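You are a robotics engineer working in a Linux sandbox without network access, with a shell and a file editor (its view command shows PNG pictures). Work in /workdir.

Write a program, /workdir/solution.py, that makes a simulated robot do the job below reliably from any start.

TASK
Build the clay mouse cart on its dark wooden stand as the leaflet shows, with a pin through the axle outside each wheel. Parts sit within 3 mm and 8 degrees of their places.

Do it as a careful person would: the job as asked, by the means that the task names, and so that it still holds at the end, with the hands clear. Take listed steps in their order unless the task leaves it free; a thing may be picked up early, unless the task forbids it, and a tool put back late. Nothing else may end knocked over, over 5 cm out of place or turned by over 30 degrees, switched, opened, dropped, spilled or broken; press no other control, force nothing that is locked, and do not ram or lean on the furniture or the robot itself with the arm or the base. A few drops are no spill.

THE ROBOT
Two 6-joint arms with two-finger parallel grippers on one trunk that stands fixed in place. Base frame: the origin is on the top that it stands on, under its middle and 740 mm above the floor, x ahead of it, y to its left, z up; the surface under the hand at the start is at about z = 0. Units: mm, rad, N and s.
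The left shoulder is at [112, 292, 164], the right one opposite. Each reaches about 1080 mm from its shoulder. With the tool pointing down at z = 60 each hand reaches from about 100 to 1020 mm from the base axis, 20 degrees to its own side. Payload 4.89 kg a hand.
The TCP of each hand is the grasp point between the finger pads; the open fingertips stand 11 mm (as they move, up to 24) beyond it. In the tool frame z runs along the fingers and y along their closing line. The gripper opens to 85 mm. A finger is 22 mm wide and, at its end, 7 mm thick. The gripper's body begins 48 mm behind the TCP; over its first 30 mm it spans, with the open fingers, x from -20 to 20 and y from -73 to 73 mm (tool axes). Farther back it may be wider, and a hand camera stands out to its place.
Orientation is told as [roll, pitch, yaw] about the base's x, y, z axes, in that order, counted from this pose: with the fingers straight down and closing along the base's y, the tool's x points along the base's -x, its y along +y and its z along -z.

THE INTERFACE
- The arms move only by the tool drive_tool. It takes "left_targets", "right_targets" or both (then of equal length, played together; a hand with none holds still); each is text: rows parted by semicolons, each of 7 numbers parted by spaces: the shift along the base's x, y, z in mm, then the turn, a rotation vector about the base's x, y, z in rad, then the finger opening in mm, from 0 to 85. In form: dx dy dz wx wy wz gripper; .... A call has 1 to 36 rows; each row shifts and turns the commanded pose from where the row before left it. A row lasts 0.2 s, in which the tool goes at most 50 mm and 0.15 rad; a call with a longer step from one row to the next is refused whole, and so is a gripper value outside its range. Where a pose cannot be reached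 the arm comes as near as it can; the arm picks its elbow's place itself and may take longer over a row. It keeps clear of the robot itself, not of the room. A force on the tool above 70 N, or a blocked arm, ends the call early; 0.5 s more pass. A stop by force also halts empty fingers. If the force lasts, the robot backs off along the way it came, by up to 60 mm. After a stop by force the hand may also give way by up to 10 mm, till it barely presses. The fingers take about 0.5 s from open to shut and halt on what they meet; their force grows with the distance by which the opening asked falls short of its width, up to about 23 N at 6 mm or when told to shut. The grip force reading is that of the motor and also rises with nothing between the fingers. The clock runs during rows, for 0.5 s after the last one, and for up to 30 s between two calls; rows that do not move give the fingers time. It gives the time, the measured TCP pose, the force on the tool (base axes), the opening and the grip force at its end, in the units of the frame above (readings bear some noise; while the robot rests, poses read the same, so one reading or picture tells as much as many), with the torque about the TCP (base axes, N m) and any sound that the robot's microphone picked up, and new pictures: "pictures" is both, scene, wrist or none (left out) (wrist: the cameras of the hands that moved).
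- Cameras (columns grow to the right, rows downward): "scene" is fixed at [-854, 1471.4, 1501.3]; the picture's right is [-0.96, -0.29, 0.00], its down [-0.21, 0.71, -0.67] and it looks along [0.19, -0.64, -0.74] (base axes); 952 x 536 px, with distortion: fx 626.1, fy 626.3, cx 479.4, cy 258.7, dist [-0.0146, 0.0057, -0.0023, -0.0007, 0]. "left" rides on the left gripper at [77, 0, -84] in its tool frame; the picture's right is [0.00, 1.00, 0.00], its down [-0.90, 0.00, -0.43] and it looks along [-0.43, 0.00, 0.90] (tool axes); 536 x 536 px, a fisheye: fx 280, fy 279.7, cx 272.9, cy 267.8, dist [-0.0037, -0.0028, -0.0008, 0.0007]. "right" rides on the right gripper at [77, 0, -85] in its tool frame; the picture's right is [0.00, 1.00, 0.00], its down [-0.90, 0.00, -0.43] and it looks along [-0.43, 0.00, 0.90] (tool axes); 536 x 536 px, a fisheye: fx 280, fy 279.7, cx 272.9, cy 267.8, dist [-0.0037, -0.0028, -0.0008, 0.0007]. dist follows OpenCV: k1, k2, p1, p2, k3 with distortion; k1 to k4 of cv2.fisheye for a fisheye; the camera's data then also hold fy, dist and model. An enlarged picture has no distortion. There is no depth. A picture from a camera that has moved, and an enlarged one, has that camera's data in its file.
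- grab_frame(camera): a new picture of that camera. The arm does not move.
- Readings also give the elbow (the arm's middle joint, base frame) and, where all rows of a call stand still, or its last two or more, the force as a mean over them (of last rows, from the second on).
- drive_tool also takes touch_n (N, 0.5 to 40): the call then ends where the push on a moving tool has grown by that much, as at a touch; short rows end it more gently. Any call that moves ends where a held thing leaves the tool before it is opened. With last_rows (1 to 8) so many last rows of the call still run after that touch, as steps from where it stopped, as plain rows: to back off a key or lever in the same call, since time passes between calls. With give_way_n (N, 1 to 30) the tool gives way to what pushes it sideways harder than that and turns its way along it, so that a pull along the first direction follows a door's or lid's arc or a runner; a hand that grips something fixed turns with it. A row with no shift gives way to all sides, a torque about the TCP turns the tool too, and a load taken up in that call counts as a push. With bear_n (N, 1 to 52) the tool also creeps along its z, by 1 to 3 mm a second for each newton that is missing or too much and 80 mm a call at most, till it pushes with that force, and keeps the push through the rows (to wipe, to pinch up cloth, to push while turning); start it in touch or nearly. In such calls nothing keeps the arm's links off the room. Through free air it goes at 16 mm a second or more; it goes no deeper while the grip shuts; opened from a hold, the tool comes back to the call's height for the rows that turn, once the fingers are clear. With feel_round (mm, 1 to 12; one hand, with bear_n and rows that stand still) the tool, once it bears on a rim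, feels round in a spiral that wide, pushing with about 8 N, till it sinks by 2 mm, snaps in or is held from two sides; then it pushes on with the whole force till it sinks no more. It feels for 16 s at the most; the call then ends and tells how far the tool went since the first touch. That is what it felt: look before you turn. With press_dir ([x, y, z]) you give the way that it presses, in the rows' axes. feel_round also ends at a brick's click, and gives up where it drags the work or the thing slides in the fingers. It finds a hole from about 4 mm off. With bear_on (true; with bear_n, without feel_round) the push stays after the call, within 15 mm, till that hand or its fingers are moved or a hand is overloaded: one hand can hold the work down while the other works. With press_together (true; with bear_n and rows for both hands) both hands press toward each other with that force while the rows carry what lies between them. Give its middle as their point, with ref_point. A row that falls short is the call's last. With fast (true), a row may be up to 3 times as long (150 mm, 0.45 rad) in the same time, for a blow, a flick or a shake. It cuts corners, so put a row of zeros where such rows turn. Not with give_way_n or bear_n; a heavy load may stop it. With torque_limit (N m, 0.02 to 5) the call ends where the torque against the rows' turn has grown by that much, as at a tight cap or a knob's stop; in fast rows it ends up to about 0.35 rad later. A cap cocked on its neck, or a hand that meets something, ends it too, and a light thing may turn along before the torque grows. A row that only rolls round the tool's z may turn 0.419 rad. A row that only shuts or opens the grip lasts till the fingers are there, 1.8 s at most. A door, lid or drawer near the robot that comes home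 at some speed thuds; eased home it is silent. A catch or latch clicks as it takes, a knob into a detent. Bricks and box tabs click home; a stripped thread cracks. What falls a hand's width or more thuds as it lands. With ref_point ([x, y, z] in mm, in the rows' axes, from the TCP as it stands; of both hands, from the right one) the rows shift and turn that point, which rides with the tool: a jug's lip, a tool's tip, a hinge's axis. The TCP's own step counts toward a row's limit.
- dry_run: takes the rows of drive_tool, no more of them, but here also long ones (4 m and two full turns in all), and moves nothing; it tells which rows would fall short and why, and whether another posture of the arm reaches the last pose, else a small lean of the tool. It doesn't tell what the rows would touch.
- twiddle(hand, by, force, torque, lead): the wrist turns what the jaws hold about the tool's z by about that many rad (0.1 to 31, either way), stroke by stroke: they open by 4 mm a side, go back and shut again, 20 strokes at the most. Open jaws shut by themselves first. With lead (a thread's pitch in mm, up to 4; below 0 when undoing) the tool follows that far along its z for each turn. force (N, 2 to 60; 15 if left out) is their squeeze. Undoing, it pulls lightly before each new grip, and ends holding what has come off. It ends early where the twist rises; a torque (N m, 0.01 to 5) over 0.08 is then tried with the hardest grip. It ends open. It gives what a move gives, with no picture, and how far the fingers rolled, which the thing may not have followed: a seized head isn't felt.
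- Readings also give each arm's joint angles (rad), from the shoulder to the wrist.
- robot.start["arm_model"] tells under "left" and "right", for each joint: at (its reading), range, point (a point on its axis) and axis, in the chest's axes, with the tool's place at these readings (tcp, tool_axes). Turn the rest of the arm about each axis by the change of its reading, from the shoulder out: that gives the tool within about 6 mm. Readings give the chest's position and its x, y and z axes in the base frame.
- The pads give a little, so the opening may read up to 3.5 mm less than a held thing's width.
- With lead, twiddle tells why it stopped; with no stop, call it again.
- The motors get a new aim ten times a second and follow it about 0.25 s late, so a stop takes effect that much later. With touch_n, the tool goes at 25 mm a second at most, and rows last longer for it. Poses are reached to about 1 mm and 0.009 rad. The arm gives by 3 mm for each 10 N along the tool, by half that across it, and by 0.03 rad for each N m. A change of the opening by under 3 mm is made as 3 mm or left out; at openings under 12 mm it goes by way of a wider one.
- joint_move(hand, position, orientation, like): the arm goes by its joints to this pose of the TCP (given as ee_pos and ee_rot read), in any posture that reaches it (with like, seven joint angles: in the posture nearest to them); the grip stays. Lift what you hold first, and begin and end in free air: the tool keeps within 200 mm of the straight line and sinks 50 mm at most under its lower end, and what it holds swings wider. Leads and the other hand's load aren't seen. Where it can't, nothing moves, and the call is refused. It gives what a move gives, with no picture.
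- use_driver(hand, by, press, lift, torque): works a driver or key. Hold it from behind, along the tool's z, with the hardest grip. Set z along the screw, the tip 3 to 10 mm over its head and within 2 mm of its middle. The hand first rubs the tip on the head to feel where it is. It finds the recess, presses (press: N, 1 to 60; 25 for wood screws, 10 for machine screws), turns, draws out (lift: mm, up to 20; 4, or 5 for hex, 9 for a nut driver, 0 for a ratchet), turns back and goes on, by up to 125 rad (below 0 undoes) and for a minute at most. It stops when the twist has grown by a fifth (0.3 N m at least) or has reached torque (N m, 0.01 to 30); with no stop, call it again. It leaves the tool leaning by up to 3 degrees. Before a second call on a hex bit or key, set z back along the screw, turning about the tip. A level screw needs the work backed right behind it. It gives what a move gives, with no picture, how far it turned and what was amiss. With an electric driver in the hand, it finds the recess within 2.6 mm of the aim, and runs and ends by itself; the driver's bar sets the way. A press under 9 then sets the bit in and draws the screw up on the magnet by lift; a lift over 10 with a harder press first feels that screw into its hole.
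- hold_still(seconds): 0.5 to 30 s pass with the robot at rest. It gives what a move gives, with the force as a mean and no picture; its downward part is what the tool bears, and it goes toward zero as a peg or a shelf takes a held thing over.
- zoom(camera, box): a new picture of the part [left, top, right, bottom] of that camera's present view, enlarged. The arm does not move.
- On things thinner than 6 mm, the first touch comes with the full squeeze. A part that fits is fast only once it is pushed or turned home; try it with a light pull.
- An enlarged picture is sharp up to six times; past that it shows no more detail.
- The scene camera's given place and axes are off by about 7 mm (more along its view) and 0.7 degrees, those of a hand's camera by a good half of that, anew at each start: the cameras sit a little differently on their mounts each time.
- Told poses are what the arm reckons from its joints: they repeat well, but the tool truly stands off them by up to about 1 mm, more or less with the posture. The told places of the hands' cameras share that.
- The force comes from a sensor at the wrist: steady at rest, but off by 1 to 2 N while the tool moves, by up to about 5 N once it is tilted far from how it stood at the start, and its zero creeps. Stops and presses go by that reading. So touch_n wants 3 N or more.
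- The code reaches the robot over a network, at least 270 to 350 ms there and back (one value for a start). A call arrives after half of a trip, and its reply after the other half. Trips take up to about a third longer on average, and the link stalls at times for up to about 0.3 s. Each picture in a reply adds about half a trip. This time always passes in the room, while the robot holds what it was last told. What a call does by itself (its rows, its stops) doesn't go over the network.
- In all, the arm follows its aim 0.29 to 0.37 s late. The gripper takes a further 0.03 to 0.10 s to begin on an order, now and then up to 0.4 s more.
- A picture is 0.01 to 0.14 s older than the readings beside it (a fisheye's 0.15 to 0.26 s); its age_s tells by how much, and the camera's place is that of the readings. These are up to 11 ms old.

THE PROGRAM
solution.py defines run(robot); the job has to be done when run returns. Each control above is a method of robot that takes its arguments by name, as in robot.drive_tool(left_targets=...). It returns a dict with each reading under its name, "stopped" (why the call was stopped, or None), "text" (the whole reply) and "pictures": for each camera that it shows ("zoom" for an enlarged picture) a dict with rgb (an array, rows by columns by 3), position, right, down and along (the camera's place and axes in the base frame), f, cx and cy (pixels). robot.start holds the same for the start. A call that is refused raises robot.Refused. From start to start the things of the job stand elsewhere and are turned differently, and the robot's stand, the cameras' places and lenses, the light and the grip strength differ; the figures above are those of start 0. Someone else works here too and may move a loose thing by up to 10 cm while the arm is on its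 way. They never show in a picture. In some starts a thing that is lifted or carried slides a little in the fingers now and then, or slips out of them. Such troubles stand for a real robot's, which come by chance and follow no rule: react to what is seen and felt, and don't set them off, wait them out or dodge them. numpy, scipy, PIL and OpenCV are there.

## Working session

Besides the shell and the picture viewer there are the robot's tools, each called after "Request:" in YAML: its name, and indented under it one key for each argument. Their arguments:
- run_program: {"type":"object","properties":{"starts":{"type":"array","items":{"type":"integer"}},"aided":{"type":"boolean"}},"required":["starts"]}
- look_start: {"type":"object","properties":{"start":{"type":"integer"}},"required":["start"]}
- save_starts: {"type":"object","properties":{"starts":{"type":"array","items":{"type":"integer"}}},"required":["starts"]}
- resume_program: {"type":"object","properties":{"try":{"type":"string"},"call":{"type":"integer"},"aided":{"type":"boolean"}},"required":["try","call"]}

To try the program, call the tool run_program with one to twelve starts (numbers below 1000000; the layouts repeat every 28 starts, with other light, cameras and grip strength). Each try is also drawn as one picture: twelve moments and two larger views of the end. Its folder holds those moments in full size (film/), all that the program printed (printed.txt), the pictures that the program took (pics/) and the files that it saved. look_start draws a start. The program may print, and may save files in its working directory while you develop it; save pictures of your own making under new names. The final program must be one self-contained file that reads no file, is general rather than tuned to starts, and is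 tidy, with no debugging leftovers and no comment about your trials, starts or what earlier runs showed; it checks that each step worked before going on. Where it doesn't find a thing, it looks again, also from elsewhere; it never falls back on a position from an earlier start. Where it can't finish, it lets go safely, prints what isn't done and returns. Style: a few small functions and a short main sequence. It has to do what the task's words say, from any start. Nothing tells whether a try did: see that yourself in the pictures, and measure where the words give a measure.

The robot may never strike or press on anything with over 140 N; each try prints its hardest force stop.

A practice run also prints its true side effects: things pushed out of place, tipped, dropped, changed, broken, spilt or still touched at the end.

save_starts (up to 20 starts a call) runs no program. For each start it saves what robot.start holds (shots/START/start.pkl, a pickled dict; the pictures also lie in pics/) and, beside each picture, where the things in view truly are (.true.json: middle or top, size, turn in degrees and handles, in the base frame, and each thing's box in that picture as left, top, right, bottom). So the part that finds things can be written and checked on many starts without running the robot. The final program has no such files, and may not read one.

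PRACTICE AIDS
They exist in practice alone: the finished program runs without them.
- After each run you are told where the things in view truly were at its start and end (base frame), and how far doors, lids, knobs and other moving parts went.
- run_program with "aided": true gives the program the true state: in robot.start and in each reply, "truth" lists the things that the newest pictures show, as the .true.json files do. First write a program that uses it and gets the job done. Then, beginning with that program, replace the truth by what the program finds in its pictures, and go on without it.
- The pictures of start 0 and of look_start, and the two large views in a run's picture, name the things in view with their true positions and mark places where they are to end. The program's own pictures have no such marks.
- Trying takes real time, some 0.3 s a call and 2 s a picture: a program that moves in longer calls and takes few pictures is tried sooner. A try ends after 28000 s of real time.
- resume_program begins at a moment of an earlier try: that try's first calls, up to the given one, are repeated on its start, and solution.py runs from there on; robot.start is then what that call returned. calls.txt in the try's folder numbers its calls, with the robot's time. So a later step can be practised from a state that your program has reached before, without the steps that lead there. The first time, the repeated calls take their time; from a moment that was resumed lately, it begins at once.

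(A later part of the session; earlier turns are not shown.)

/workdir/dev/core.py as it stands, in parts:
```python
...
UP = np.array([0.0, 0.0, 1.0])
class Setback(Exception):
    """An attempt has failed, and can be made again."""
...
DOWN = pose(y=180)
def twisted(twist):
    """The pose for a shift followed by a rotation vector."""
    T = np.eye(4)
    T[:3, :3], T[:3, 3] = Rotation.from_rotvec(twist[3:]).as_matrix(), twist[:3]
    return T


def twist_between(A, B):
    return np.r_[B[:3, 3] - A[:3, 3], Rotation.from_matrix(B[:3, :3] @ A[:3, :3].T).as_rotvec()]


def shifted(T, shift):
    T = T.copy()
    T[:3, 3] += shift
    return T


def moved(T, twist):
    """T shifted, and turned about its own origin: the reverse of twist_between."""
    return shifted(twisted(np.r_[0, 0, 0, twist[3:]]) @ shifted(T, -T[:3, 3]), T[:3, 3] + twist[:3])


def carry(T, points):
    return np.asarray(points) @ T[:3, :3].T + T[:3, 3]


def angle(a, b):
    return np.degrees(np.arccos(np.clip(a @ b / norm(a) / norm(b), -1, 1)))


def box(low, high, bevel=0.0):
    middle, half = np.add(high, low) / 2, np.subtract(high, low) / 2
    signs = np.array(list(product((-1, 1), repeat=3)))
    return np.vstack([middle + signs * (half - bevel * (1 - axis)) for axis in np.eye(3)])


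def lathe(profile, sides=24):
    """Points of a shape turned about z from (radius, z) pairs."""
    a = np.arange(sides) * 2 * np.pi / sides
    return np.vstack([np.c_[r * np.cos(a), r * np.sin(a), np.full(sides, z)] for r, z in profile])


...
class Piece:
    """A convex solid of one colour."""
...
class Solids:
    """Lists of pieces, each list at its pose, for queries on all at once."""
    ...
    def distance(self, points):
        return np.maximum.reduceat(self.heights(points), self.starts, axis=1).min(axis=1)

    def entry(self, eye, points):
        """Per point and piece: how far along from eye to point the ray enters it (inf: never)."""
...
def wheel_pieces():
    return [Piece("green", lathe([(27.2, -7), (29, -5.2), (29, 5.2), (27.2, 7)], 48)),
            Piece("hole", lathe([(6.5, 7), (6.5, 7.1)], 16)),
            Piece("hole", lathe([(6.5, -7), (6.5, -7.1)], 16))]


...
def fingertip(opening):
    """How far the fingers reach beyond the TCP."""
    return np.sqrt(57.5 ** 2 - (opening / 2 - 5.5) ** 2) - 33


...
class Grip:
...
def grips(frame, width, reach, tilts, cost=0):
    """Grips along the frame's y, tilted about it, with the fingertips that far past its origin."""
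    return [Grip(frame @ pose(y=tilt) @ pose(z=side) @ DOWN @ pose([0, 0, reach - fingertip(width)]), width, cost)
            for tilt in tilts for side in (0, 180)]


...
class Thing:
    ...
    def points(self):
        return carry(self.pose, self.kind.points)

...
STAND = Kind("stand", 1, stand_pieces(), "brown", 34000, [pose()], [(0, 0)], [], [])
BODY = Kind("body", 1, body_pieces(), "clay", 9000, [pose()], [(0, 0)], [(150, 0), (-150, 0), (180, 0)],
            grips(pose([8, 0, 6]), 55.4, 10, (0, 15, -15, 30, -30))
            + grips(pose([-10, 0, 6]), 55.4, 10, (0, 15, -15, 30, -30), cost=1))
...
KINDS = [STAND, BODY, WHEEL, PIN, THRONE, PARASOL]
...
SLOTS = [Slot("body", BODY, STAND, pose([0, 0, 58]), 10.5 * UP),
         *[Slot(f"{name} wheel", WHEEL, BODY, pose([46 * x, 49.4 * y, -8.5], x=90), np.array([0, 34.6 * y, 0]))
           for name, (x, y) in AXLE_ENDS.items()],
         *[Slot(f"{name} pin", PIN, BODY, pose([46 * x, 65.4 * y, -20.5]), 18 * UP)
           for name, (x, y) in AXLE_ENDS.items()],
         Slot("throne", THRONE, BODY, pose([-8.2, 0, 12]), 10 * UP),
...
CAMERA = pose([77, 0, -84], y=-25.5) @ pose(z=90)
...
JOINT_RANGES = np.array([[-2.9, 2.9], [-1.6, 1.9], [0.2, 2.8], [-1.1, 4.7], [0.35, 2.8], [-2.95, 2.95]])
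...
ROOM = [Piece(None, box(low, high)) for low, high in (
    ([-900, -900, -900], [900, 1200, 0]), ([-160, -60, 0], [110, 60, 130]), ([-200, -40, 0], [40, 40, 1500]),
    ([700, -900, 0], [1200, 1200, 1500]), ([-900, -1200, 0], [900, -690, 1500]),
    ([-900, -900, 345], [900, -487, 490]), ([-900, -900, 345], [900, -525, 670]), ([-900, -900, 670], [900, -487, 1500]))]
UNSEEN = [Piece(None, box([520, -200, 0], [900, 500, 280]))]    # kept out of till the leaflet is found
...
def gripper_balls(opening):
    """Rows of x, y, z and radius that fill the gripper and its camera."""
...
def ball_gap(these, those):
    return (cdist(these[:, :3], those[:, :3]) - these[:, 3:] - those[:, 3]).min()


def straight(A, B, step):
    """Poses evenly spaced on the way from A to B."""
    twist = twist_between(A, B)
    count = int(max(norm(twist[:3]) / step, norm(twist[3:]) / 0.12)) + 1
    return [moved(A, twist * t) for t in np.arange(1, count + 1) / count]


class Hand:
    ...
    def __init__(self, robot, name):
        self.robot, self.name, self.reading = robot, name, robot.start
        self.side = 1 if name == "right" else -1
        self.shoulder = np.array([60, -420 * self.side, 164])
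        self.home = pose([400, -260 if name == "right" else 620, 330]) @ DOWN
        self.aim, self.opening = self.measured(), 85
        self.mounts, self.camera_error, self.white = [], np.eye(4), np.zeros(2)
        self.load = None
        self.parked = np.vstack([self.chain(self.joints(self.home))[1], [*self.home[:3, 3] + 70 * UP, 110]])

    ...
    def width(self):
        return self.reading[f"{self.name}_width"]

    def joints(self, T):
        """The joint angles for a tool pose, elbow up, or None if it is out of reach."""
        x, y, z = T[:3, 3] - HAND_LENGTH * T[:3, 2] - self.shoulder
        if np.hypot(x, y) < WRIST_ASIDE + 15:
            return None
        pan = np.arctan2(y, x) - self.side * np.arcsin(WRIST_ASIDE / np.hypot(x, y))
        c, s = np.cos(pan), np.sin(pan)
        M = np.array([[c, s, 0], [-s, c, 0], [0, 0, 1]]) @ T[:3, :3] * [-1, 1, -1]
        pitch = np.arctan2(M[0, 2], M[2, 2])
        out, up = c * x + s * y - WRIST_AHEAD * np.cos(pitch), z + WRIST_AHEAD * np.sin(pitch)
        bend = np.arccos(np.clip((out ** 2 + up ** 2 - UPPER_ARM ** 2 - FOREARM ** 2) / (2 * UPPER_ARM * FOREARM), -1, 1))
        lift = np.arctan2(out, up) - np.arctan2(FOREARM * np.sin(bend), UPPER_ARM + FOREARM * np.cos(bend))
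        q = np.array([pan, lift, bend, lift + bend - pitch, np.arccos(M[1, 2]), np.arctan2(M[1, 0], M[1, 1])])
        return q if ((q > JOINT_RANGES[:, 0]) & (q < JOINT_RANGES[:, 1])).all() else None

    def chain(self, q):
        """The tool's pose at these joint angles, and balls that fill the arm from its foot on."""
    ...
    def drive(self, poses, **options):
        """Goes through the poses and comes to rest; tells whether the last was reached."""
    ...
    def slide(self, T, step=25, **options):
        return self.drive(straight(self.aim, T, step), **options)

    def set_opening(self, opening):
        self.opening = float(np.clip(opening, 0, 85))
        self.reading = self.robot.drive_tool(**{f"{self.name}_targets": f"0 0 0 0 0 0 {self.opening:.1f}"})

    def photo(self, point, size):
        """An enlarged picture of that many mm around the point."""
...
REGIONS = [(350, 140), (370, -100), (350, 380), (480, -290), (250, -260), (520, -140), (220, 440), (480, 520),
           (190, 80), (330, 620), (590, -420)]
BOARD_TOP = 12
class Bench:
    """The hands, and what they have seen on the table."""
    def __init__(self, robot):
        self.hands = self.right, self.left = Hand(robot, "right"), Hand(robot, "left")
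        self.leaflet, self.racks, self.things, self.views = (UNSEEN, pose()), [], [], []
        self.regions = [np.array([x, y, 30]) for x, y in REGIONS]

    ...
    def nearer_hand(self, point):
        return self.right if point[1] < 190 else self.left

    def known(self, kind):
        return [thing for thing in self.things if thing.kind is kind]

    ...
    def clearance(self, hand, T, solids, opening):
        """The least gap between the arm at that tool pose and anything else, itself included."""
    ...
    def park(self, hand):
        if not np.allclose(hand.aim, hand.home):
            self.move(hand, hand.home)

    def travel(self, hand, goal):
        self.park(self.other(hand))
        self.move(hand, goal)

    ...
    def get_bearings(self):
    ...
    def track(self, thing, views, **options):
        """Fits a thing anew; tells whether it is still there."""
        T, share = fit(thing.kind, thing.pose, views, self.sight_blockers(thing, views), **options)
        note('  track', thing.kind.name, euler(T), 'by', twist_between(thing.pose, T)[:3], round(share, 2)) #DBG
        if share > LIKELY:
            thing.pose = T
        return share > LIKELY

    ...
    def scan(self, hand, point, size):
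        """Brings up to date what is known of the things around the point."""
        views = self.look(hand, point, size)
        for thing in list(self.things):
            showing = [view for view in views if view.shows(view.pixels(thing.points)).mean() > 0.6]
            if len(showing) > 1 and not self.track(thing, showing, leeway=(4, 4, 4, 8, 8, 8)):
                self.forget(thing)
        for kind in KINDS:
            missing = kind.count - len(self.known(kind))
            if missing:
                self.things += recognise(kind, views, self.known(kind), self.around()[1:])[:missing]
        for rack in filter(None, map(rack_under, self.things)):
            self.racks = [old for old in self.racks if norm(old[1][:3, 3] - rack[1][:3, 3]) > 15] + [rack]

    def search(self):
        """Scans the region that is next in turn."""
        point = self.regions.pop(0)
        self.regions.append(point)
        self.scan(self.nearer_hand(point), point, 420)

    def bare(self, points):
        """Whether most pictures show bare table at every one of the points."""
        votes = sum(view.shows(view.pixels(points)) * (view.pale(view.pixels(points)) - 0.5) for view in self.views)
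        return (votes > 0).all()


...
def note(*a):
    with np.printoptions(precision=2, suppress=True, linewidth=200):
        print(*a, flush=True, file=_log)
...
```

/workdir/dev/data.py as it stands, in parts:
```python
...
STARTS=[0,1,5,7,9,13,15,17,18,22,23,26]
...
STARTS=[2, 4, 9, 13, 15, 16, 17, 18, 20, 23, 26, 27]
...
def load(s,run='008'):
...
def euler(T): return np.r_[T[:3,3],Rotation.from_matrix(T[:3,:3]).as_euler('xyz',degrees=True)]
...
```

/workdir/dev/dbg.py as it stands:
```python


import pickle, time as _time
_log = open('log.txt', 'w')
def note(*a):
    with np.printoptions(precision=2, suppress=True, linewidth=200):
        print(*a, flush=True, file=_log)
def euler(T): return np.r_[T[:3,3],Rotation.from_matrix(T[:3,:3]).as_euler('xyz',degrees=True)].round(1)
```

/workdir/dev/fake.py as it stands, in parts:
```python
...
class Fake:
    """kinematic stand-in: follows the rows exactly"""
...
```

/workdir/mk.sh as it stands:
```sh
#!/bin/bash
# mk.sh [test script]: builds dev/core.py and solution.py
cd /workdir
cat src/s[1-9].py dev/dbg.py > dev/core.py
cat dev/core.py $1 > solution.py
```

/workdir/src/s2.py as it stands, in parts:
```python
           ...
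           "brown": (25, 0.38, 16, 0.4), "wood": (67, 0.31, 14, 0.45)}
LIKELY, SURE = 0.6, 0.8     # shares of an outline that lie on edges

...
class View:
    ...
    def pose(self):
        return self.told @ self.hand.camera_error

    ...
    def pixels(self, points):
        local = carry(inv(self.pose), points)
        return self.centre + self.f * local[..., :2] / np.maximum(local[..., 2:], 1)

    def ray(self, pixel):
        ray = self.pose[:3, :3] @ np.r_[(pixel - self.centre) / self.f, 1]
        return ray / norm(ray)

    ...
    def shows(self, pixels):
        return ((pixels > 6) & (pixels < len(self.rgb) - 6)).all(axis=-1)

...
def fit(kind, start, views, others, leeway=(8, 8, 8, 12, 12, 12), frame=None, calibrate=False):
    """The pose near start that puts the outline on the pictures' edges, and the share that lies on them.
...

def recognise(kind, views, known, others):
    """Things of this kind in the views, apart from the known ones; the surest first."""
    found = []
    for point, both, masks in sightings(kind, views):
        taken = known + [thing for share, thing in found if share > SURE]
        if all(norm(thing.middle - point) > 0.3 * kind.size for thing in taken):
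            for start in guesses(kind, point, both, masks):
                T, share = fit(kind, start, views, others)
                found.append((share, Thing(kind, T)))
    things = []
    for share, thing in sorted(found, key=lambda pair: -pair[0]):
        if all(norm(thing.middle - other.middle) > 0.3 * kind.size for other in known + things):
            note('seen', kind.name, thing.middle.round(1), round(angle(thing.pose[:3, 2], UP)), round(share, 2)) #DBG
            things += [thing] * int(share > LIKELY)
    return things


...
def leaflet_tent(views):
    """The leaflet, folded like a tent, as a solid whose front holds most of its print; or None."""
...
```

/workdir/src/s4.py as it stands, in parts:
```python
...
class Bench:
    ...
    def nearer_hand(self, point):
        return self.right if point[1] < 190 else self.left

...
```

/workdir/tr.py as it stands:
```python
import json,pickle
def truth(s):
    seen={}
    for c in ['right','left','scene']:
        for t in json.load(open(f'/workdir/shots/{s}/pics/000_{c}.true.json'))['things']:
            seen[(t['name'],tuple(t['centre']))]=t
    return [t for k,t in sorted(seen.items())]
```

View /workdir/pics/a.png

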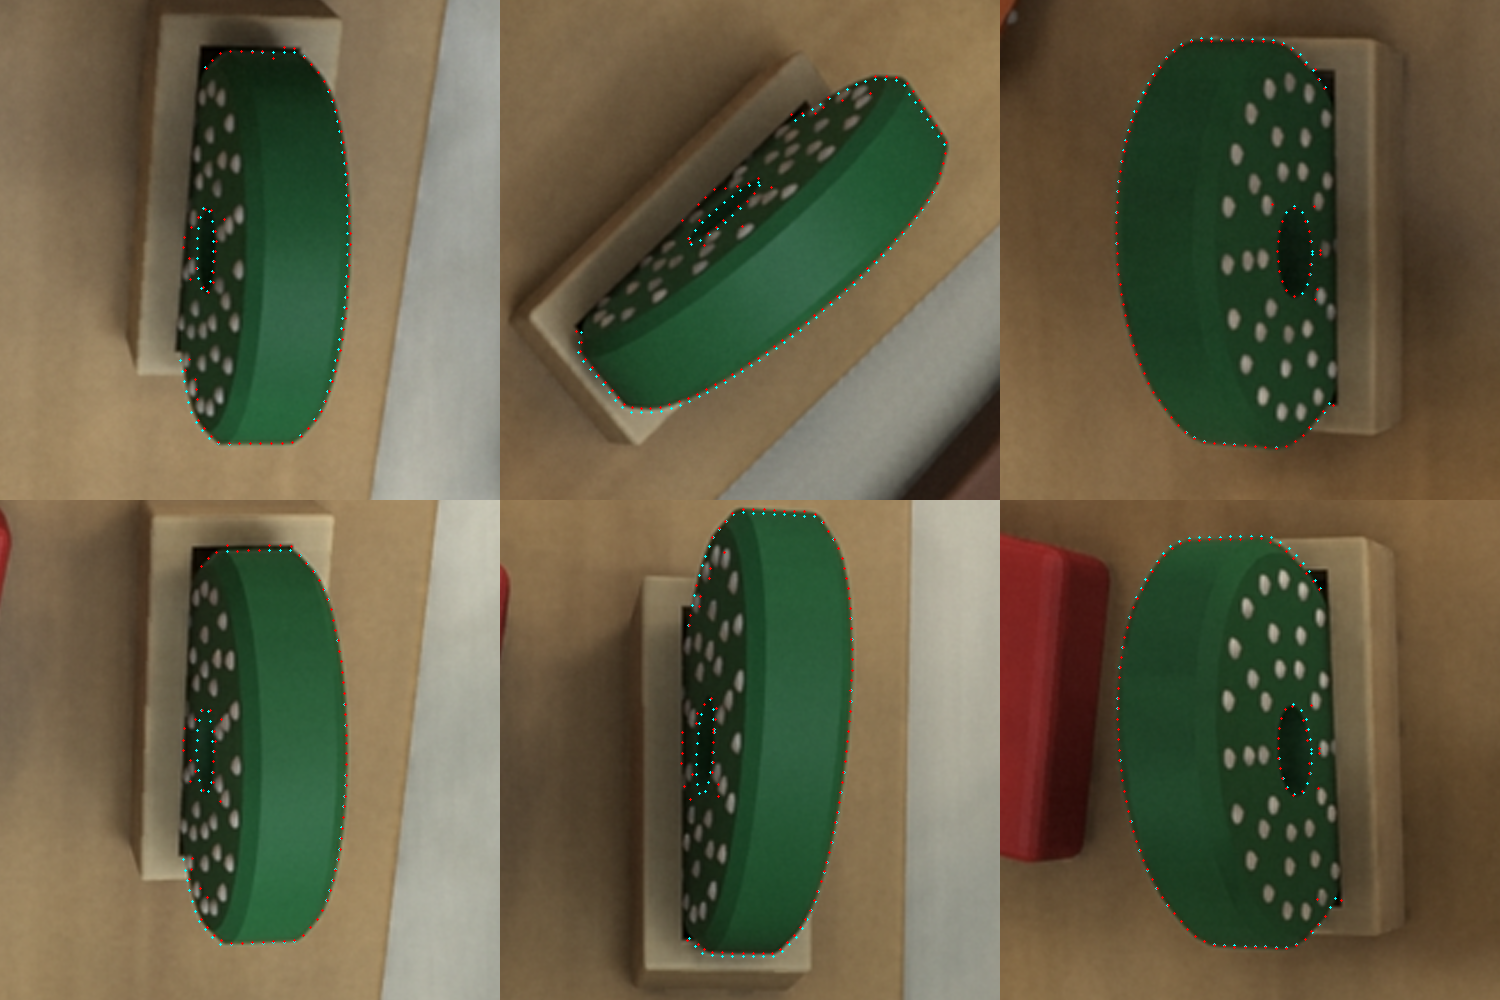

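```bash
cd /workdir; python - <<'E'
import re
s=open('src/s1.py').read()
s=s.replace('''    return [Piece("green", lathe([(27.2, -7), (29, -5.2), (29, 5.2), (27.2, 7)], 48)),
            Piece("hole", lathe([(6.5, 7), (6.5, 7.1)], 16)),
            Piece("hole", lathe([(6.5, -7), (6.5, -7.1)], 16))]''','''    return [Piece("green", lathe([(27.2, -7), (29, -5.2), (29, 5.2), (27.2, 7)], 48))]''')
s=s.replace('''def angle(a, b):''','''def unit(vector):
    return vector / norm(vector)


def angle(a, b):''').replace("a @ b / norm(a) / norm(b)","unit(a) @ unit(b)")
open('src/s1.py','w').write(s)
s=open('src/s2.py').read()
s=s.replace('''        ray = self.pose[:3, :3] @ np.r_[(pixel - self.centre) / self.f, 1]
        return ray / norm(ray)''','''        return unit(self.pose[:3, :3] @ np.r_[(pixel - self.centre) / self.f, 1])''')
s=s.replace('''            things += [thing] * int(share > LIKELY)
''','''            if share > LIKELY and thing.points[:, 2].min() > -5 and len(showing(views, thing)) > 1:
                things.append(thing)
''')
s=s.replace('''def recognise(''','''def showing(views, thing):
    return [view for view in views if view.shows(view.pixels(thing.points)).mean() > 0.7]


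def recognise(''')
s=s.replace("LIKELY, SURE = 0.6, 0.8","LIKELY, SURE = 0.62, 0.75")
open('src/s2.py','w').write(s)
s=open('src/s4.py').read()
s=s.replace('''            showing = [view for view in views if view.shows(view.pixels(thing.points)).mean() > 0.6]
            if len(showing) > 1 and not self.track(thing, showing, leeway=(4, 4, 4, 8, 8, 8)):
''','''            if len(showing(views, thing)) > 1 and not self.track(thing, views, leeway=(4, 4, 4, 8, 8, 8)):
''')
s=s.replace("self.leaflet, self.racks, self.things, self.views = (UNSEEN, pose()), [], [], []","self.leaflet, self.racks, self.things, self.views, self.bumps = (UNSEEN, pose()), [], [], [], []")
open('src/s4.py','w').write(s)
E
cat > src/s5.py <<'E'


# ---------------------------------------------------------------------------- planning

HOVER, RUN_UP, STAND_OFF = 5, 8, 45
LIFT = 40 * UP


@dataclass
class Reach:
    """A way for a hand to hold a part at a pose, and the opening with which it comes or goes."""
    cost: float
    hand: Hand
    grip: Grip
    pose: np.ndarray
    opening: float


def base_pose(bench, slot):
    """Where the slot's base is, or will be."""
    if slot.base is STAND or occupant(bench, SLOTS[0]):
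        return bench.known(slot.base)[0].pose
    return goal(bench, SLOTS[0])


def goal(bench, slot):
    return base_pose(bench, slot) @ slot.pose


def way_out(bench, slot):
    """The shift that takes a part well clear of its slot."""
    way = base_pose(bench, slot)[:3, :3] @ slot.way_out
    return way + (HOVER + RUN_UP) * unit(way)


def misfit(kind, T, place):
    """By how many mm and degrees a part at T is off its place."""
    axes = [0, 2] if len(kind.twins) == 1 else [2]
    turn = min(max(angle(T[:3, axis], (place @ twin)[:3, axis]) for axis in axes) for twin in kind.twins)
    return norm(carry(T, kind.middle) - carry(place, kind.middle)), turn


def occupant(bench, slot, within=(2.6, 7)):
    place = goal(bench, slot)
    return next((t for t in bench.known(slot.kind) if np.less(misfit(t.kind, t.pose, place), within).all()), None)


def open_slots(bench):
    return [slot for slot in SLOTS if not occupant(bench, slot)]


def loose_things(bench):
    mounted = [occupant(bench, slot) for slot in SLOTS]
    return [thing for thing in bench.things if thing not in mounted and thing.kind is not STAND]


def strain(bench, hand, T):
    """How awkward a tool pose is, obstacles aside."""
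    tilt = angle(T[:3, 2], -UP)
    q = hand.joints(T) if tilt < 100 else None
    if q is None:
        return np.inf
    margin = np.minimum(q - JOINT_RANGES[:, 0], JOINT_RANGES[:, 1] - q).min()
    bumps = sum(norm(twist_between(T, bump) * [1, 1, 1, 40, 40, 40]) < 15 for bump in bench.bumps)
    return (tilt / 45) ** 2 + (norm(T[:3, 3] - hand.shoulder) / 700) ** 2 + 0.1 / margin + 3 * bumps


def reaches(bench, kind, place, way, but=(), holds=None):
    """The best Reach, if any, for each hand and grip on a part at that place, which leaves it by that way."""
    around = bench.around(*but)
    if carry(place, kind.points)[:, 2].min() > BOARD_TOP / 2:
        around.append(([Piece(None, box([0, -600, 0], [700, 800, BOARD_TOP]))], pose()))
    others, everything = Solids(around), Solids(around + [(kind.pieces, place)])
    hover = way - RUN_UP * unit(way)
    sight = Solids(around + [(kind.pieces, shifted(place, hover))])
    mouth = place[:3, 3] + hover - (HOVER - 1) * unit(way)

    def reach(cost, hand, grip, T):
        tool, gap = T @ grip.pose, 10
        for shift in (0 * way, way / 3, way * 2 / 3, way, way + LIFT):
            gap = min(gap, bench.clearance(hand, shifted(tool, shift), others, grip.width))
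            if gap < 1:
                return None
        room, opening = max((min(bench.clearance(hand, tool @ pose([0, 0, -back]), everything, opening)
                                 for back in np.linspace(0, STAND_OFF, 5)), opening)
                            for opening in np.clip(grip.width + np.array([6, 12, 20]), 16, 85))
        hidden = way is not LIFT and sight.entry((shifted(tool, hover) @ CAMERA)[:3, 3], [mouth]).min() < 1
        return Reach(cost + 3 / gap + 3 / room + 2 * hidden, hand, grip, T, opening) if room > 1 else None

    found = {}
    for hand, grip in holds or product(bench.hands, kind.grips):
        poses = [place @ twin for twin in kind.twins]
        best = None
        for cost, T in sorted(((strain(bench, hand, T @ grip.pose), T) for T in poses), key=lambda pair: pair[0]):
            if cost + 0.7 < (best.cost if best else np.inf):
                best = min(filter(None, (best, reach(cost, hand, grip, T))), key=lambda r: r.cost, default=None)
        if best:
            found[hand, grip] = best
    return found


def cheapest(takes, puts):
    """The cost of the best hold that suits both ends of a move, and that hold."""
    return min(((takes[hold].cost + puts[hold].cost + hold[1].cost, hold) for hold in takes if hold in puts),
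               key=lambda pair: pair[0], default=(np.inf, None))


def way_off(bench, thing):
    """The way a thing has to leave: off the slot that it is on, else up."""
    slots = [slot for slot in SLOTS if slot.kind is thing.kind and occupant(bench, slot, (20, 25)) is thing]
    return way_out(bench, slots[0]) if slots else LIFT


def ways_to_take(bench, thing, but=()):
    way = way_off(bench, thing)
    others = Solids([(ROOM, pose())] + [t.solid for t in loose_things(bench) if t not in (thing, *but)])
    gaps = [others.distance(thing.points + way * part).min() for part in np.linspace(0, 1, 9)]
    return {} if min(gaps) < min(gaps[0], 0) - 1.5 else reaches(bench, thing.kind, thing.pose, way, (thing, *but))


def ways_to_mount(bench, slot, but=(), holds=None):
    return reaches(bench, slot.kind, goal(bench, slot), way_out(bench, slot), but, holds)


def free_spots(bench, near, but):
    """A few points of bare table with room around them, the nearest first."""
    solids, spots = Solids(bench.around(*but)[1:]), []
    disc = lathe([(0, 0), (25, 0), (50, 0), (70, 0)], 12)
    grid = [np.array([x, y, 0]) for x in range(220, 601, 20) for y in range(-380, 661, 20)]
    for spot in sorted(grid, key=lambda spot: norm(spot - near)):
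        if (all(norm(spot - other) > 90 for other in spots) and solids.distance([spot + 30 * UP])[0] > 90
                and bench.bare(spot + disc)):
            spots.append(spot)
    return spots[:5]


def plan_aside(bench, kind, takes, near, but=()):
    """The hold and the Reach for laying a part on the table so that it is easy to mount from there."""
    slot = next((slot for slot in open_slots(bench) if slot.kind is kind), None)
    mounts = ways_to_mount(bench, slot, but) if slot else {}
    best = np.inf, None, None
    for spot in free_spots(bench, near, but):
        for (x, y), z in product(kind.rests, range(0, 360, 45)):
            T = pose(spot, x, y, z) @ pose(-kind.middle)
            T = shifted(T, (0.5 - carry(T, kind.points)[:, 2].min()) * UP)
            puts = reaches(bench, kind, T, LIFT, but, list(takes))
            cost, hold = cheapest(takes, puts)
            if cost + 4 < best[0]:
                again = cheapest(reaches(bench, kind, T, LIFT, but, list(mounts)), mounts)[0]
                cost += min(again, 30 + angle(T[:3, 2], UP) / 10)
                best = min(best, (cost, hold, puts[hold]), key=lambda plan: plan[0])
        if best[0] < 20:
            break
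    return best[1:]


def plan_take(bench, slot, thing):
    """What to pick up, and how: the thing itself to mount or to turn it, or else one that is in its way."""
    takes, mounts = ways_to_take(bench, thing), ways_to_mount(bench, slot, [thing])
    cost, hold = cheapest(takes, mounts)
    note('plan', slot.name, euler(thing.pose), len(takes), len(mounts), round(cost, 1)) #DBG
    if cost < 14:
        return thing, takes[hold]
    near = [t for t in loose_things(bench) if t is not thing and Solids([t.solid]).distance(thing.points).min() < 90]
    blockers = [t for t in near if cheapest(ways_to_take(bench, thing, [t]), mounts)[0] < min(cost, 14)]
    for other in blockers + [thing] + near:
        ways = ways_to_take(bench, other)
        aside = plan_aside(bench, other.kind, ways, other.middle, [other])[0] if ways else None
        note('  aside', other.kind.name, len(ways), aside is not None) #DBG
        if aside:
            return other, ways[aside]
    if hold:
        return thing, takes[hold]
    raise Setback(f"there is no way to take the {thing.kind.name}")
E
cat > src/s6.py <<'E'


# ---------------------------------------------------------------------------- handling

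def fetch(bench, slot):
    """The nearest loose part for the slot, freshly seen."""
    for _ in range(2 * len(REGIONS)):
        parts = [thing for thing in loose_things(bench) if thing.kind is slot.kind]
        if not parts:
            bench.search()
            continue
        part = min(parts, key=lambda thing: norm(thing.middle - goal(bench, slot)[:3, 3]))
        bench.scan(bench.nearer_hand(part.middle), part.middle, 190 + 0.6 * part.kind.size)
        if part in loose_things(bench):
            return part
    raise Setback(f"no {slot.kind.name} is in sight")


def confirm(bench, hand, thing):
    """Makes sure that the thing is still where it was seen."""
    view, before = hand.photo(thing.middle, 20 + 1.1 * thing.kind.size), thing.middle
    if not bench.track(thing, [view], leeway=(1.5, 1.5, 0.6, 1.5, 1.5, 2)) or norm(thing.middle - before) > 4:
        raise Setback(f"the {thing.kind.name} has moved")
    return view


def check_hold(hand):
    if hand.width() < hand.load_width - 4:
        raise Setback(f"the {hand.load.kind.name} has slipped out")


def gauge_load(bench, hand, view, grasped):
    """Measures how the part lies between the fingers, given how it lay when it was grasped."""
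    check_hold(hand)
    kind, pads = hand.load.kind, view.tool @ pose([0, 0, fingertip(hand.load_width) - 7])
    for leeway in ((1.5, 0.4, 0.4, 1, 1.5, 1), (3, 0.6, 12, 1.5, 15, 1.5)):
        T, share = fit(kind, view.tool @ grasped, [view], bench.around()[1:], leeway, pads)
        hand.load.pose = inv(view.tool) @ T
        note('  load', euler(inv(pads) @ T @ inv(grasped) @ inv(view.tool) @ pads), round(share, 2), hand.width()) #DBG
        if share > LIKELY and misfit(kind, hand.load.pose, grasped)[0] < 2 * leeway[2] + 1.2:
            return
    raise Setback(f"the {kind.name} does not show in the hand")


def pick(bench, thing, take):
    hand, grip, way = take.hand, take.grip, way_off(bench, thing)
    tool = inv(thing.pose) @ take.pose @ grip.pose
    note('pick', thing.kind.name, hand.name, euler(take.pose @ grip.pose @ DOWN), grip.width, take.opening, hand.reading['time']) #DBG
    hand.set_opening(take.opening)
    bench.travel(hand, thing.pose @ tool @ pose([0, 0, -STAND_OFF]))
    slack = twist_between(confirm(bench, hand, thing).tool, hand.aim)
    if not hand.slide(moved(thing.pose @ tool, slack), step=5, touch_n=5):
        bench.bumps.append(take.pose @ grip.pose)
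        raise Setback(f"the fingers met something at the {thing.kind.name}")
    view = confirm(bench, hand, thing)
    hand.set_opening(0)
    note('  width', hand.width(), hand.force()) #DBG
    if not -4 < hand.width() - grip.width < 3:
        hand.set_opening(take.opening)
        bench.bumps.append(take.pose @ grip.pose)
        raise Setback(f"the fingers did not close on the {thing.kind.name}")
    off = twist_between(pose(), inv(view.tool) @ thing.pose @ tool)
    hand.load = Thing(thing.kind, twisted(off * [1, 0, 1, 0, 1, 0]) @ inv(tool))
    hand.load_width = grip.width
    bench.things.remove(thing)
    if not hand.slide(shifted(hand.aim, way), step=5):
        raise Setback(f"the {thing.kind.name} did not come along")
    view = hand.photo(carry(hand.aim, hand.load.middle), 20 + 1.1 * thing.kind.size)
    gauge_load(bench, hand, view, hand.load.pose)


def release(bench, hand, opening):
    """Lets go, draws back, and notes where the part has been left."""
    thing = Thing(hand.load.kind, hand.aim @ hand.load.pose)
    hand.set_opening(opening)
    hand.load = None
    bench.things.append(thing)
    hand.slide(hand.aim @ pose([0, 0, -STAND_OFF]), step=10)
    return thing


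def gauge(bench, hand, slot, grasped, seen):
    """Measures the held part and its base in one picture."""
    base = bench.known(slot.base)[0]
    view = hand.photo(carry(base.pose, slot.pose[:3, 3] + slot.way_out), 45 + 0.9 * slot.kind.size)
    gauge_load(bench, hand, view, grasped)
    base.pose = seen
    if not bench.track(base, [view], leeway=(1.5, 1.5, 0.4, 0.4, 0.4, 1)):
        raise Setback(f"the {base.kind.name} has moved")
    return view


def mount(bench, hand, slot, put):
    """Lines the held part up with its slot, puts it on, and lets go once it is seen to be home."""
    base = bench.known(slot.base)[0]
    grasped, seen, seat = hand.load.pose, base.pose, inv(base.pose) @ put.pose
    out, depth = unit(way_out(bench, slot)), norm(slot.way_out)
    note('mount', slot.name, euler(put.pose @ put.grip.pose @ DOWN), put.opening, round(put.cost, 1), hand.reading['time']) #DBG

    def tool_at(distance):
        return shifted(base.pose @ seat, distance * out) @ inv(hand.load.pose)

    def miss(view, offset=0):
        """How far the part has still to go in, and how far it is off sideways."""
        shift = (view.tool @ hand.load.pose - base.pose @ seat)[:3, 3] - offset
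        note('  miss', shift, hand.force()) #DBG
        return shift @ out, norm(np.cross(shift, out))

    bench.travel(hand, shifted(tool_at(depth + HOVER + RUN_UP), LIFT))
    slack, step = np.zeros(6), 5
    for nudge in (0, 0, 1.2, -1.2):
        offset = nudge * hand.aim[:3, 0]
        for _ in range(5):
            hover = shifted(moved(tool_at(depth + HOVER), slack), offset)
            if not hand.drive(straight(hand.aim, shifted(hover, RUN_UP * out), step)
                              + straight(shifted(hover, RUN_UP * out), hover, 3), touch_n=8):
                raise Setback(f"the {slot.kind.name} met something")
            view = gauge(bench, hand, slot, grasped, seen)
            slack = twist_between(view.tool, hand.aim)
            left, aside = miss(view, offset)
            if aside < 0.4:
                break
        hand.slide(shifted(hand.aim, (0.3 - left) * out), step=1.5, touch_n=4)
        note('  pushed', hand.reading['stopped']) #DBG
        left, aside = miss(gauge(bench, hand, slot, grasped, seen))
        if left < 2.5 and aside < 2:
            thing = release(bench, hand, put.opening)
            thing.pose = base.pose @ seat
            return
        hand.slide(shifted(hand.aim, (depth + HOVER - left) * out), step=3)
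    raise Setback(f"the {slot.name} would not go on")


def lay_aside(bench, hand):
    """Lays the held part on a free spot of the table."""
    kind = hand.load.kind
    hold = hand, Grip(inv(hand.load.pose), hand.load_width, 0)
    put = plan_aside(bench, kind, {hold: Reach(0, *hold, None, 0)}, hand.aim[:3, 3])[1]
    if put is None:
        raise Setback(f"there is no place for the {kind.name}")
    tool = put.pose @ put.grip.pose
    note('aside', euler(put.pose), euler(tool @ DOWN), hand.reading['time']) #DBG
    bench.travel(hand, shifted(tool, LIFT / 2))
    hand.slide(tool, step=2, touch_n=4)
    release(bench, hand, put.opening)


def advance(bench, slot):
    """Moves one part: into the slot if that can be done, else aside."""
    thing, take = plan_take(bench, slot, fetch(bench, slot))
    hand = take.hand
    pick(bench, thing, take)
    hold = hand, Grip(inv(hand.load.pose), hand.load_width, 0)
    put = ways_to_mount(bench, slot, holds=[hold]).get(hold) if thing.kind is slot.kind else None
    if put:
        mount(bench, hand, slot, put)
        inspect(bench, hand)
    else:
        lay_aside(bench, hand)


def inspect(bench, hand):
    bench.scan(hand, goal(bench, SLOTS[0])[:3, 3] + 15 * UP, 250)


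def recover(bench):
    """Empties the hands and takes them up from the table."""
    for hand in bench.hands:
        if hand.load is not None and hand.width() < hand.load_width - 4:
            bench.regions.insert(0, np.r_[hand.aim[:2, 3], 30])
            hand.load = None
            hand.set_opening(30)
        if hand.load is not None:
            lay_aside(bench, hand)
        elif hand.aim[2, 3] < 150:
            hand.slide(hand.aim @ pose([0, 0, -STAND_OFF]), step=10)


def run(robot):
    bench = Bench(robot)
    bench.get_bearings()
    tries = {slot: 0 for slot in SLOTS}
    while open_slots(bench) and tries[open_slots(bench)[0]] < 3:
        slot = open_slots(bench)[0]
        tries[slot] += 1
        try:
            advance(bench, slot)
        except Setback as setback:
            note('SETBACK', setback, [(h.reading['stopped'], h.reading['time']) for h in bench.hands if 'stopped' in h.reading]) #DBG
            recover(bench)
    for hand in bench.hands:
        bench.park(hand)
    for slot in open_slots(bench):
        print(f"Not done: the {slot.name} is not in its place.")
E
python - <<'E'
s=open('/workdir/src/s3.py').read()
s=s.replace("        self.load = None\n","        self.load, self.load_width = None, 0     # the held Thing, posed in the tool's frame\n")
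s=s.replace('''    def joints(self, T):''','''    def force(self):
        return np.array(self.reading[f"{self.name}_wrist_force"])

    def joints(self, T):''')
open('/workdir/src/s3.py','w').write(s)
E
./mk.sh; cd dev; cat > t3.py <<'E'
from data import *
import core,time
from fake import Fake
core.note=lambda *a:print('   ',*a) if a[0]!='seen' and '-v' in sys.argv else None
for s in [int(a) for a in sys.argv[1:] if a!='-v'] or STARTS:
    G,th=load(s); b=Bench(Fake(s)); t0=time.time()
    b.leaflet=leaflet_tent([g for g in G if g[2]==0][0][3]); b.things=th
    b.views=[v for g in G if g[2] for v in g[3]]
    for k in KINDS:
        for g in G:
            if g[2]==420 and len(b.known(k))<k.count: b.things+=recognise(k,g[3],b.known(k),b.around()[1:])[:1]
    b.racks=list(filter(None,map(rack_under,b.things))); out=[]
    for it in range(16):
        if not open_slots(b): break
        slot=open_slots(b)[0]; parts=[t for t in loose_things(b) if t.kind is slot.kind]
        if not parts: out.append('no '+slot.name); break
        part=min(parts,key=lambda t:norm(t.middle-goal(b,slot)[:3,3]))
        try: thing,take=plan_take(b,slot,part)
        except Setback as e: out.append(str(e)); break
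        hold=take.hand,take.grip; b.things.remove(thing)
        put=ways_to_mount(b,slot,holds=[hold]).get(hold) if thing.kind is slot.kind else None
        tag=''
        if not put: put=plan_aside(b,thing.kind,{hold:take},thing.middle)[1]; tag='ASIDE%s'%put.pose[:2,3].round()
        tl=lambda r:angle((r.pose@r.grip.pose)[:3,2],-UP)
        out.append(f"{thing.kind.name[:3]}{take.hand.name[0].upper()}{thing.kind.grips.index(take.grip)} {take.cost:.0f}+{put.cost:.0f}"+(f" t{tl(take):.0f}/{tl(put):.0f}" if max(tl(take),tl(put))>8 else '')+tag)
        b.things.append(Thing(thing.kind,put.pose))
    print(s,'%.0fs'%(time.time()-t0),' | '.join(out),flush=True)
E
python t3.py 4 -v
```

```text
    plan body [453.1 495.9  28.9   0.    0.  161.2] 18 36 4.6
    plan rear left wheel [359.3   4.7  39.5 -68.7  87.5  21.1] 16 18 6.1
    plan front left wheel [ 254.3    4.4   40.    91.3   86.8 -178.7] 18 16 6.1
    plan rear right wheel [ 348.6  310.7   40.6 -116.3   88.1  -30. ] 12 15 6.1
    plan front right wheel [ 243.9  318.8   40.6  156.9   89.4 -116.9] 8 8 6.3
    plan rear left pin [447.9   9.5  12.4  -0.3   0.2  12.9] 20 20 3.0
    plan front left pin [448.1 -45.2  12.2  -0.2   0.   64.1] 20 20 3.0
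    plan rear right pin [436.5 298.6  13.9  -0.3   1.   76.3] 20 16 2.7
    plan front right pin [441.  353.6  13.8   0.6   0.4 152.3] 20 18 2.8
    plan throne [217.  -93.2  10.5   0.    0.5 -58.1] 11 30 4.4
    plan parasol [ 527.1 -140.9   88.4  178.5   45.3  -77.4] 23 26 inf
      aside parasol 23 True
    plan parasol [ 600.6 -220.6    2.6    0.   -68.   -45. ] 17 26 4.3
4 60s bodL1 1+3 | wheL0 1+5 | wheL0 1+5 | wheL0 1+5 t13/0 | wheL1 1+5 t15/0 | pinL1 1+2 | pinL0 1+2 | pinL0 1+2 | pinL0 1+2 | thrL0 1+3 | parR13 3+2 t56/12ASIDE[ 601. -221.] | parR5 2+2 t38/30
```

```bash
cd /workdir; python - <<'E'
s=open('src/s4.py').read()
s=s.replace("return self.right if point[1] < 190 else self.left","return self.right if point[1] < -130 else self.left")
open('src/s4.py','w').write(s)
s=open('src/s5.py').read()
s=s.replace("(norm(T[:3, 3] - hand.shoulder) / 700) ** 2 + 0.1 / margin + 3 * bumps","0.1 / margin + 0.7 * (hand is not bench.nearer_hand(T[:3, 3])) + 3 * bumps")
open('src/s5.py','w').write(s)
E
./mk.sh; cd dev; export OMP_NUM_THREADS=1 OPENBLAS_NUM_THREADS=1; (timeout 560 python t3.py 2 9 13 15 16 27 & timeout 560 python t3.py 17 18 20 23 26; wait)
```

```text
17 28s bodL5 1+3 t15/15 | wheL0 1+4 t16/0 | wheL0 1+4 | wheL0 1+4 t13/0 | wheL1 1+5 t17/0 | pinL0 1+1 | pinL0 1+1 | pinL1 1+1 | pinL0 1+1 | thrL4 1+3 t20/20 | parL14 3+5 t44/90
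2 54s bodL5 1+3 t15/15 | wheL0 1+4 | wheL0 1+4 | wheL0 1+4 t12/0 | wheL1 1+5 t13/0 | pinL0 1+1 | pinL0 1+1 | pinL1 1+1 | pinL1 1+1 | thrL1 1+3 | parR19 3+2 t45/44ASIDE[ 463. -220.] | parR9 1+4 t8/60
18 33s bodL1 1+3 | wheL4 1+3 | wheL0 1+4 | wheL1 1+5 t13/0 | wheL1 1+5 t15/0 | pinL0 1+1 | pinL0 1+1 | pinL0 1+1 | pinL0 1+1 | thrL3 1+3 t21/20 | parL12 1+4 t35/80
9 37s bodL5 2+3 t15/15 | wheL0 1+4 | wheL0 1+4 | wheL0 1+4 t12/0 | wheL0 1+5 t15/0 | pinL0 1+1 | pinL0 1+1 | pinL1 1+1 | pinL0 1+1 | thrL5 1+3 t20/20 | parR11 3+5 t24/70
20 54s bodL6 2+4 t30/30 | wheL0 1+4 | wheL0 1+4 | wheL0 1+4 t14/0 | wheL1 1+4 t11/0 | pinL1 1+1 | pinL0 1+1 | pinL0 1+1 | pinL0 1+1 | thrL0 1+3 | parR12 2+1 t55/19ASIDE[ 597. -300.] | parR5 2+2 t49/30
13 28s bodL2 1+4 t15/15 | wheL0 1+4 | wheL0 1+5 | wheL0 1+5 t19/0 | wheL1 1+5 t28/0 | pinL1 1+1 | pinL0 1+1 | pinL0 1+1 | pinL0 1+1 | thrL0 1+3 | parR11 4+5 t55/70
15 35s bodL0 1+3 | wheL0 1+4 | wheL0 1+4 | wheL0 1+5 t13/0 | wheL1 1+5 t15/0 | pinL0 1+1 | pinL0 1+1 | pinL0 1+1 | pinL1 1+1 | thrL0 1+3 | parL11 1+4 t8/70
23 47s bodL3 1+3 t15/15 | wheL0 1+4 | wheL1 1+4 | wheL0 1+4 t12/0 | wheL1 1+4 t14/0 | pinL1 1+1 | pinL0 1+1 | pinL0 1+1 | pinL0 1+1 | parR13 2+1 t56/19ASIDE[ 343. -300.] | thrL1 1+3 | parR7 1+3 t26/45
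16 27s bodL5 1+3 t15/15 | wheL1 1+4 | wheL0 1+4 | wheL0 1+5 | wheL0 1+5 t18/0 | pinL0 1+1 | pinL0 1+1 | pinL1 1+1 | pinL0 1+1 | thrR20 2+4 t21/45ASIDE[ 240. -260.] | thrL3 2+3 t20/20 | no parasol
27 30s bodL5 1+3 t15/15 | wheL0 1+4 | wheL1 1+4 | wheL1 1+4 | wheL0 1+5 t13/1 | pinL1 1+1 | pinL0 1+1 | pinL0 1+1 | pinL0 1+1 | thrL3 1+3 t19/21 | parL7 2+2 t35/45
26 50s wheL1 1+2 t12/30ASIDE[ 320. -260.] | wheR0 2+1 t15/0ASIDE[ 440. -260.] | there is no way to take the body
```

```bash
cd /workdir/dev; cat > t0.py <<'E'
from data import *
from fake import Fake
s=26
G,th=load(s); b=Bench(Fake(s)); b.leaflet=leaflet_tent([g for g in G if g[2]==0][0][3]); b.things=th
body=Thing(BODY,pose([227,462,29],z=25-90)@pose([-13,0,0])); S=Solids(b.around())
print(euler(body.pose))
for hand in b.hands:
  for i,g in enumerate(BODY.grips):
    T=body.pose@g.pose; q=hand.joints(T)
    if q is None: print(hand.name,i,None,end=';'); continue
    arm,gr=hand.chain(q)[1],gripper_balls(70); gr[:,:3]=carry(T,gr[:,:3]); balls=np.vstack([gr,arm[5:]]); d=S.distance(balls[:,:3])-balls[:,3]
    print(hand.name,i,q,d.min().round(),balls[d.argmin()].round(),ball_gap(gr,arm[:22]).round(),ball_gap(balls,b.other(hand).parked).round())
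print(pickle.load(open('/workdir/shots/26/start.pkl','rb'))['arm_model']['left'])
E
python t0.py
```

```text
[221.51 473.78  29.     0.     0.   -65.  ]
right 0 [ 1.24  1.23  0.4   1.62  1.57 -2.37] -51.0 [ 49.   7. 307.  60.] 198.0 -15.0
right 1 [1.24 1.23 0.4  1.62 1.57 0.77] -51.0 [ 49.   7. 307.  60.] 186.0 -15.0
right 2 [ 1.18  1.04  0.84  2.06  1.76 -2.34] -41.0 [ 59. -24. 379.  60.] 204.0 -27.0
right 3 [1.18 1.04 0.84 2.06 1.76 0.81] -41.0 [ 59. -24. 379.  60.] 204.0 -27.0
right 4 None;right 5 None;right 6 [ 1.13  0.97  1.09  2.41  1.97 -2.33] -25.0 [ 75. -38. 403.  60.] 202.0 -1.0
right 7 [1.13 0.97 1.09 2.41 1.97 0.81] -25.0 [ 75. -38. 403.  60.] 202.0 -1.0
right 8 None;right 9 None;right 10 None;right 11 None;right 12 [ 1.2   1.09  0.75  2.02  1.76 -2.35] -43.0 [ 57. -15. 362.  60.] 205.0 -31.0
right 13 [1.2  1.09 0.75 2.02 1.76 0.79] -43.0 [ 57. -15. 362.  60.] 205.0 -31.0
right 14 None;right 15 None;right 16 [ 1.15  1.01  1.02  2.39  1.96 -2.35] -28.0 [ 72. -31. 391.  60.] 202.0 -14.0
right 17 [1.15 1.01 1.02 2.39 1.96 0.79] -28.0 [ 72. -31. 391.  60.] 202.0 -14.0
right 18 None;right 19 None;left 0 None;left 1 None;left 2 None;left 3 None;left 4 None;left 5 None;left 6 None;left 7 None;left 8 [ 1.72 -0.79  2.79  1.49  1.43 -2.89] 24.0 [124. 124. 462.  60.] -41.0 263.0
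left 9 [ 1.72 -0.79  2.79  1.49  1.43  0.25] 24.0 [124. 124. 462.  60.] -52.0 263.0
left 10 None;left 11 None;left 12 None;left 13 None;left 14 None;left 15 None;left 16 None;left 17 None;left 18 [ 1.75 -0.72  2.77  1.55  1.44 -2.92] 25.0 [250. 504.  29.   4.] -32.0 293.0
left 19 [ 1.75 -0.72  2.77  1.55  1.44  0.22] 25.0 [181. 471.  29.   4.] -52.0 293.0
{'at': [-0.77318, -0.24557, 0.0, 2.03121, 1.78582, 1.5708, -0.7737], 'range': [[-2.96706, 2.96706], [-1.65806, 1.95477], [0.0, 0.0], [0.03491, 2.86234], [-1.15192, 4.76475], [-2.96706, 2.96706], [-3.05433, 3.05433]], 'point': [[60.0, 420.0, 0.0], [156.4, 321.2, 0.0], [156.4, 321.2, 0.0], [-9.1, 342.8, 412.3], [265.1, 610.3, 328.7], [353.8, 519.4, 328.7], [425.3, 589.3, 228.7]], 'axis': [[0.0, 0.0, -1.0], [-0.6984, 0.7157, 0.0], [0.0, 0.0, 0.0], [-0.6984, 0.7157, 0.0], [0.6984, -0.7157, 0.0], [0.7157, 0.6984, 0.0002], [-0.0002, -0.0001, 1.0]], 'slides': [False, False, False, False, False, False, False], 'tcp': [425.4, 589.3, 86.7], 'tool_axes': [[-1.0, 0.0006, -0.0002], [0.0006, 1.0, 0.0001], [0.0002, 0.0001, -1.0]]}
```

```bash
cd /workdir/dev; cat > t0.py <<'E'
from data import *
from fake import Fake
s=26; JOINT_RANGES[2,1]=2.86
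G,th=load(s); b=Bench(Fake(s)); b.leaflet=leaflet_tent([g for g in G if g[2]==0][0][3]); b.things=th
body=Thing(BODY,pose([227,462,29],z=25-90)@pose([-13,0,0])); S=Solids(b.around()+[body.solid]); hand=b.left
for x in (-10,8,18):
 for tilt in (20,30,40,50,60):
  for g in grips(pose([x,0,6]),55.4,8,[tilt]):
    T=body.pose@g.pose; q=hand.joints(T)
    if q is None: continue
    arm,gr=hand.chain(q)[1],gripper_balls(70); gr[:,:3]=carry(T,gr[:,:3]); balls=np.vstack([gr,arm[5:]]); d=S.distance(balls[:,:3])-balls[:,3]
    print(x,tilt,q,d.min().round(),balls[d.argmin()].round(),ball_gap(gr,arm[:22]).round(),ball_gap(arm[25:],arm[:8]).round())
E
python t0.py
```

```text
-10 40 [ 0.23 -0.27  2.83  2.38  2.25 -1.3 ] -0.0 [261. 388.  94.  25.] 44.0 21.0
-10 40 [ 0.23 -0.27  2.83  2.38  2.25  1.84] -2.0 [274. 362.  68.  24.] 44.0 21.0
-10 50 [ 0.09 -0.09  2.77  2.29  2.37 -1.06] -13.0 [265. 381.  75.  25.] 47.0 43.0
-10 50 [ 0.09 -0.09  2.77  2.29  2.37  2.09] -5.0 [269. 419. 102.  25.] 47.0 43.0
-10 60 [-0.01  0.07  2.7   2.13  2.47 -0.81] -17.0 [267. 376.  55.  25.] 49.0 69.0
-10 60 [-0.01  0.07  2.7   2.13  2.47  2.33] -15.0 [237. 393.  87.  25.] 49.0 69.0
8 30 [ 0.32 -0.44  2.83  2.32  2.09 -1.44] 7.0 [193. 445.  31.   4.] 47.0 19.0
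8 30 [ 0.32 -0.44  2.83  2.32  2.09  1.7 ] 7.0 [187. 457.  38.   4.] 47.0 19.0
8 40 [ 0.14 -0.24  2.78  2.3   2.23 -1.2 ] -3.0 [240. 416.  97.  22.] 50.0 38.0
8 40 [ 0.14 -0.24  2.78  2.3   2.23  1.95] -3.0 [240. 416.  97.  22.] 50.0 38.0
8 50 [ 0.02 -0.07  2.72  2.2   2.35 -0.96] -17.0 [244. 407.  87.  22.] 54.0 62.0
8 50 [ 0.02 -0.07  2.72  2.2   2.35  2.18] -17.0 [244. 407.  87.  22.] 54.0 62.0
8 60 [-0.07  0.09  2.65  2.04  2.43 -0.73] -19.0 [262. 406.  76.  22.] 57.0 88.0
8 60 [-0.07  0.09  2.65  2.04  2.43  2.41] -19.0 [247. 400.  76.  22.] 57.0 88.0
18 20 [ 0.49 -0.64  2.85  2.23  1.92 -1.63] 7.0 [267. 467.  32.   4.] 35.0 13.0
18 20 [ 0.49 -0.64  2.85  2.23  1.92  1.51] 7.0 [197. 435.  32.   4.] 35.0 13.0
18 30 [ 0.27 -0.41  2.81  2.3   2.09 -1.38] 4.0 [253. 424. 105.  22.] 51.0 27.0
18 30 [ 0.27 -0.41  2.81  2.3   2.09  1.76] 4.0 [239. 417. 105.  22.] 51.0 27.0
18 40 [ 0.1  -0.22  2.76  2.27  2.22 -1.14] -7.0 [244. 407.  97.  22.] 55.0 48.0
18 40 [ 0.1  -0.22  2.76  2.27  2.22  2.  ] -7.0 [244. 407.  97.  22.] 55.0 48.0
18 50 [-0.02 -0.06  2.69  2.16  2.33 -0.92] -14.0 [263. 405.  87.  22.] 59.0 72.0
18 50 [-0.02 -0.06  2.69  2.16  2.33  2.22] -14.0 [263. 405.  87.  22.] 59.0 72.0
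18 60 [-0.1   0.1   2.62  2.    2.41 -0.7 ] -14.0 [252. 390.  76.  22.] 62.0 99.0
18 60 [-0.1   0.1   2.62  2.    2.41  2.45] -14.0 [252. 390.  76.  22.] 62.0 99.0
```

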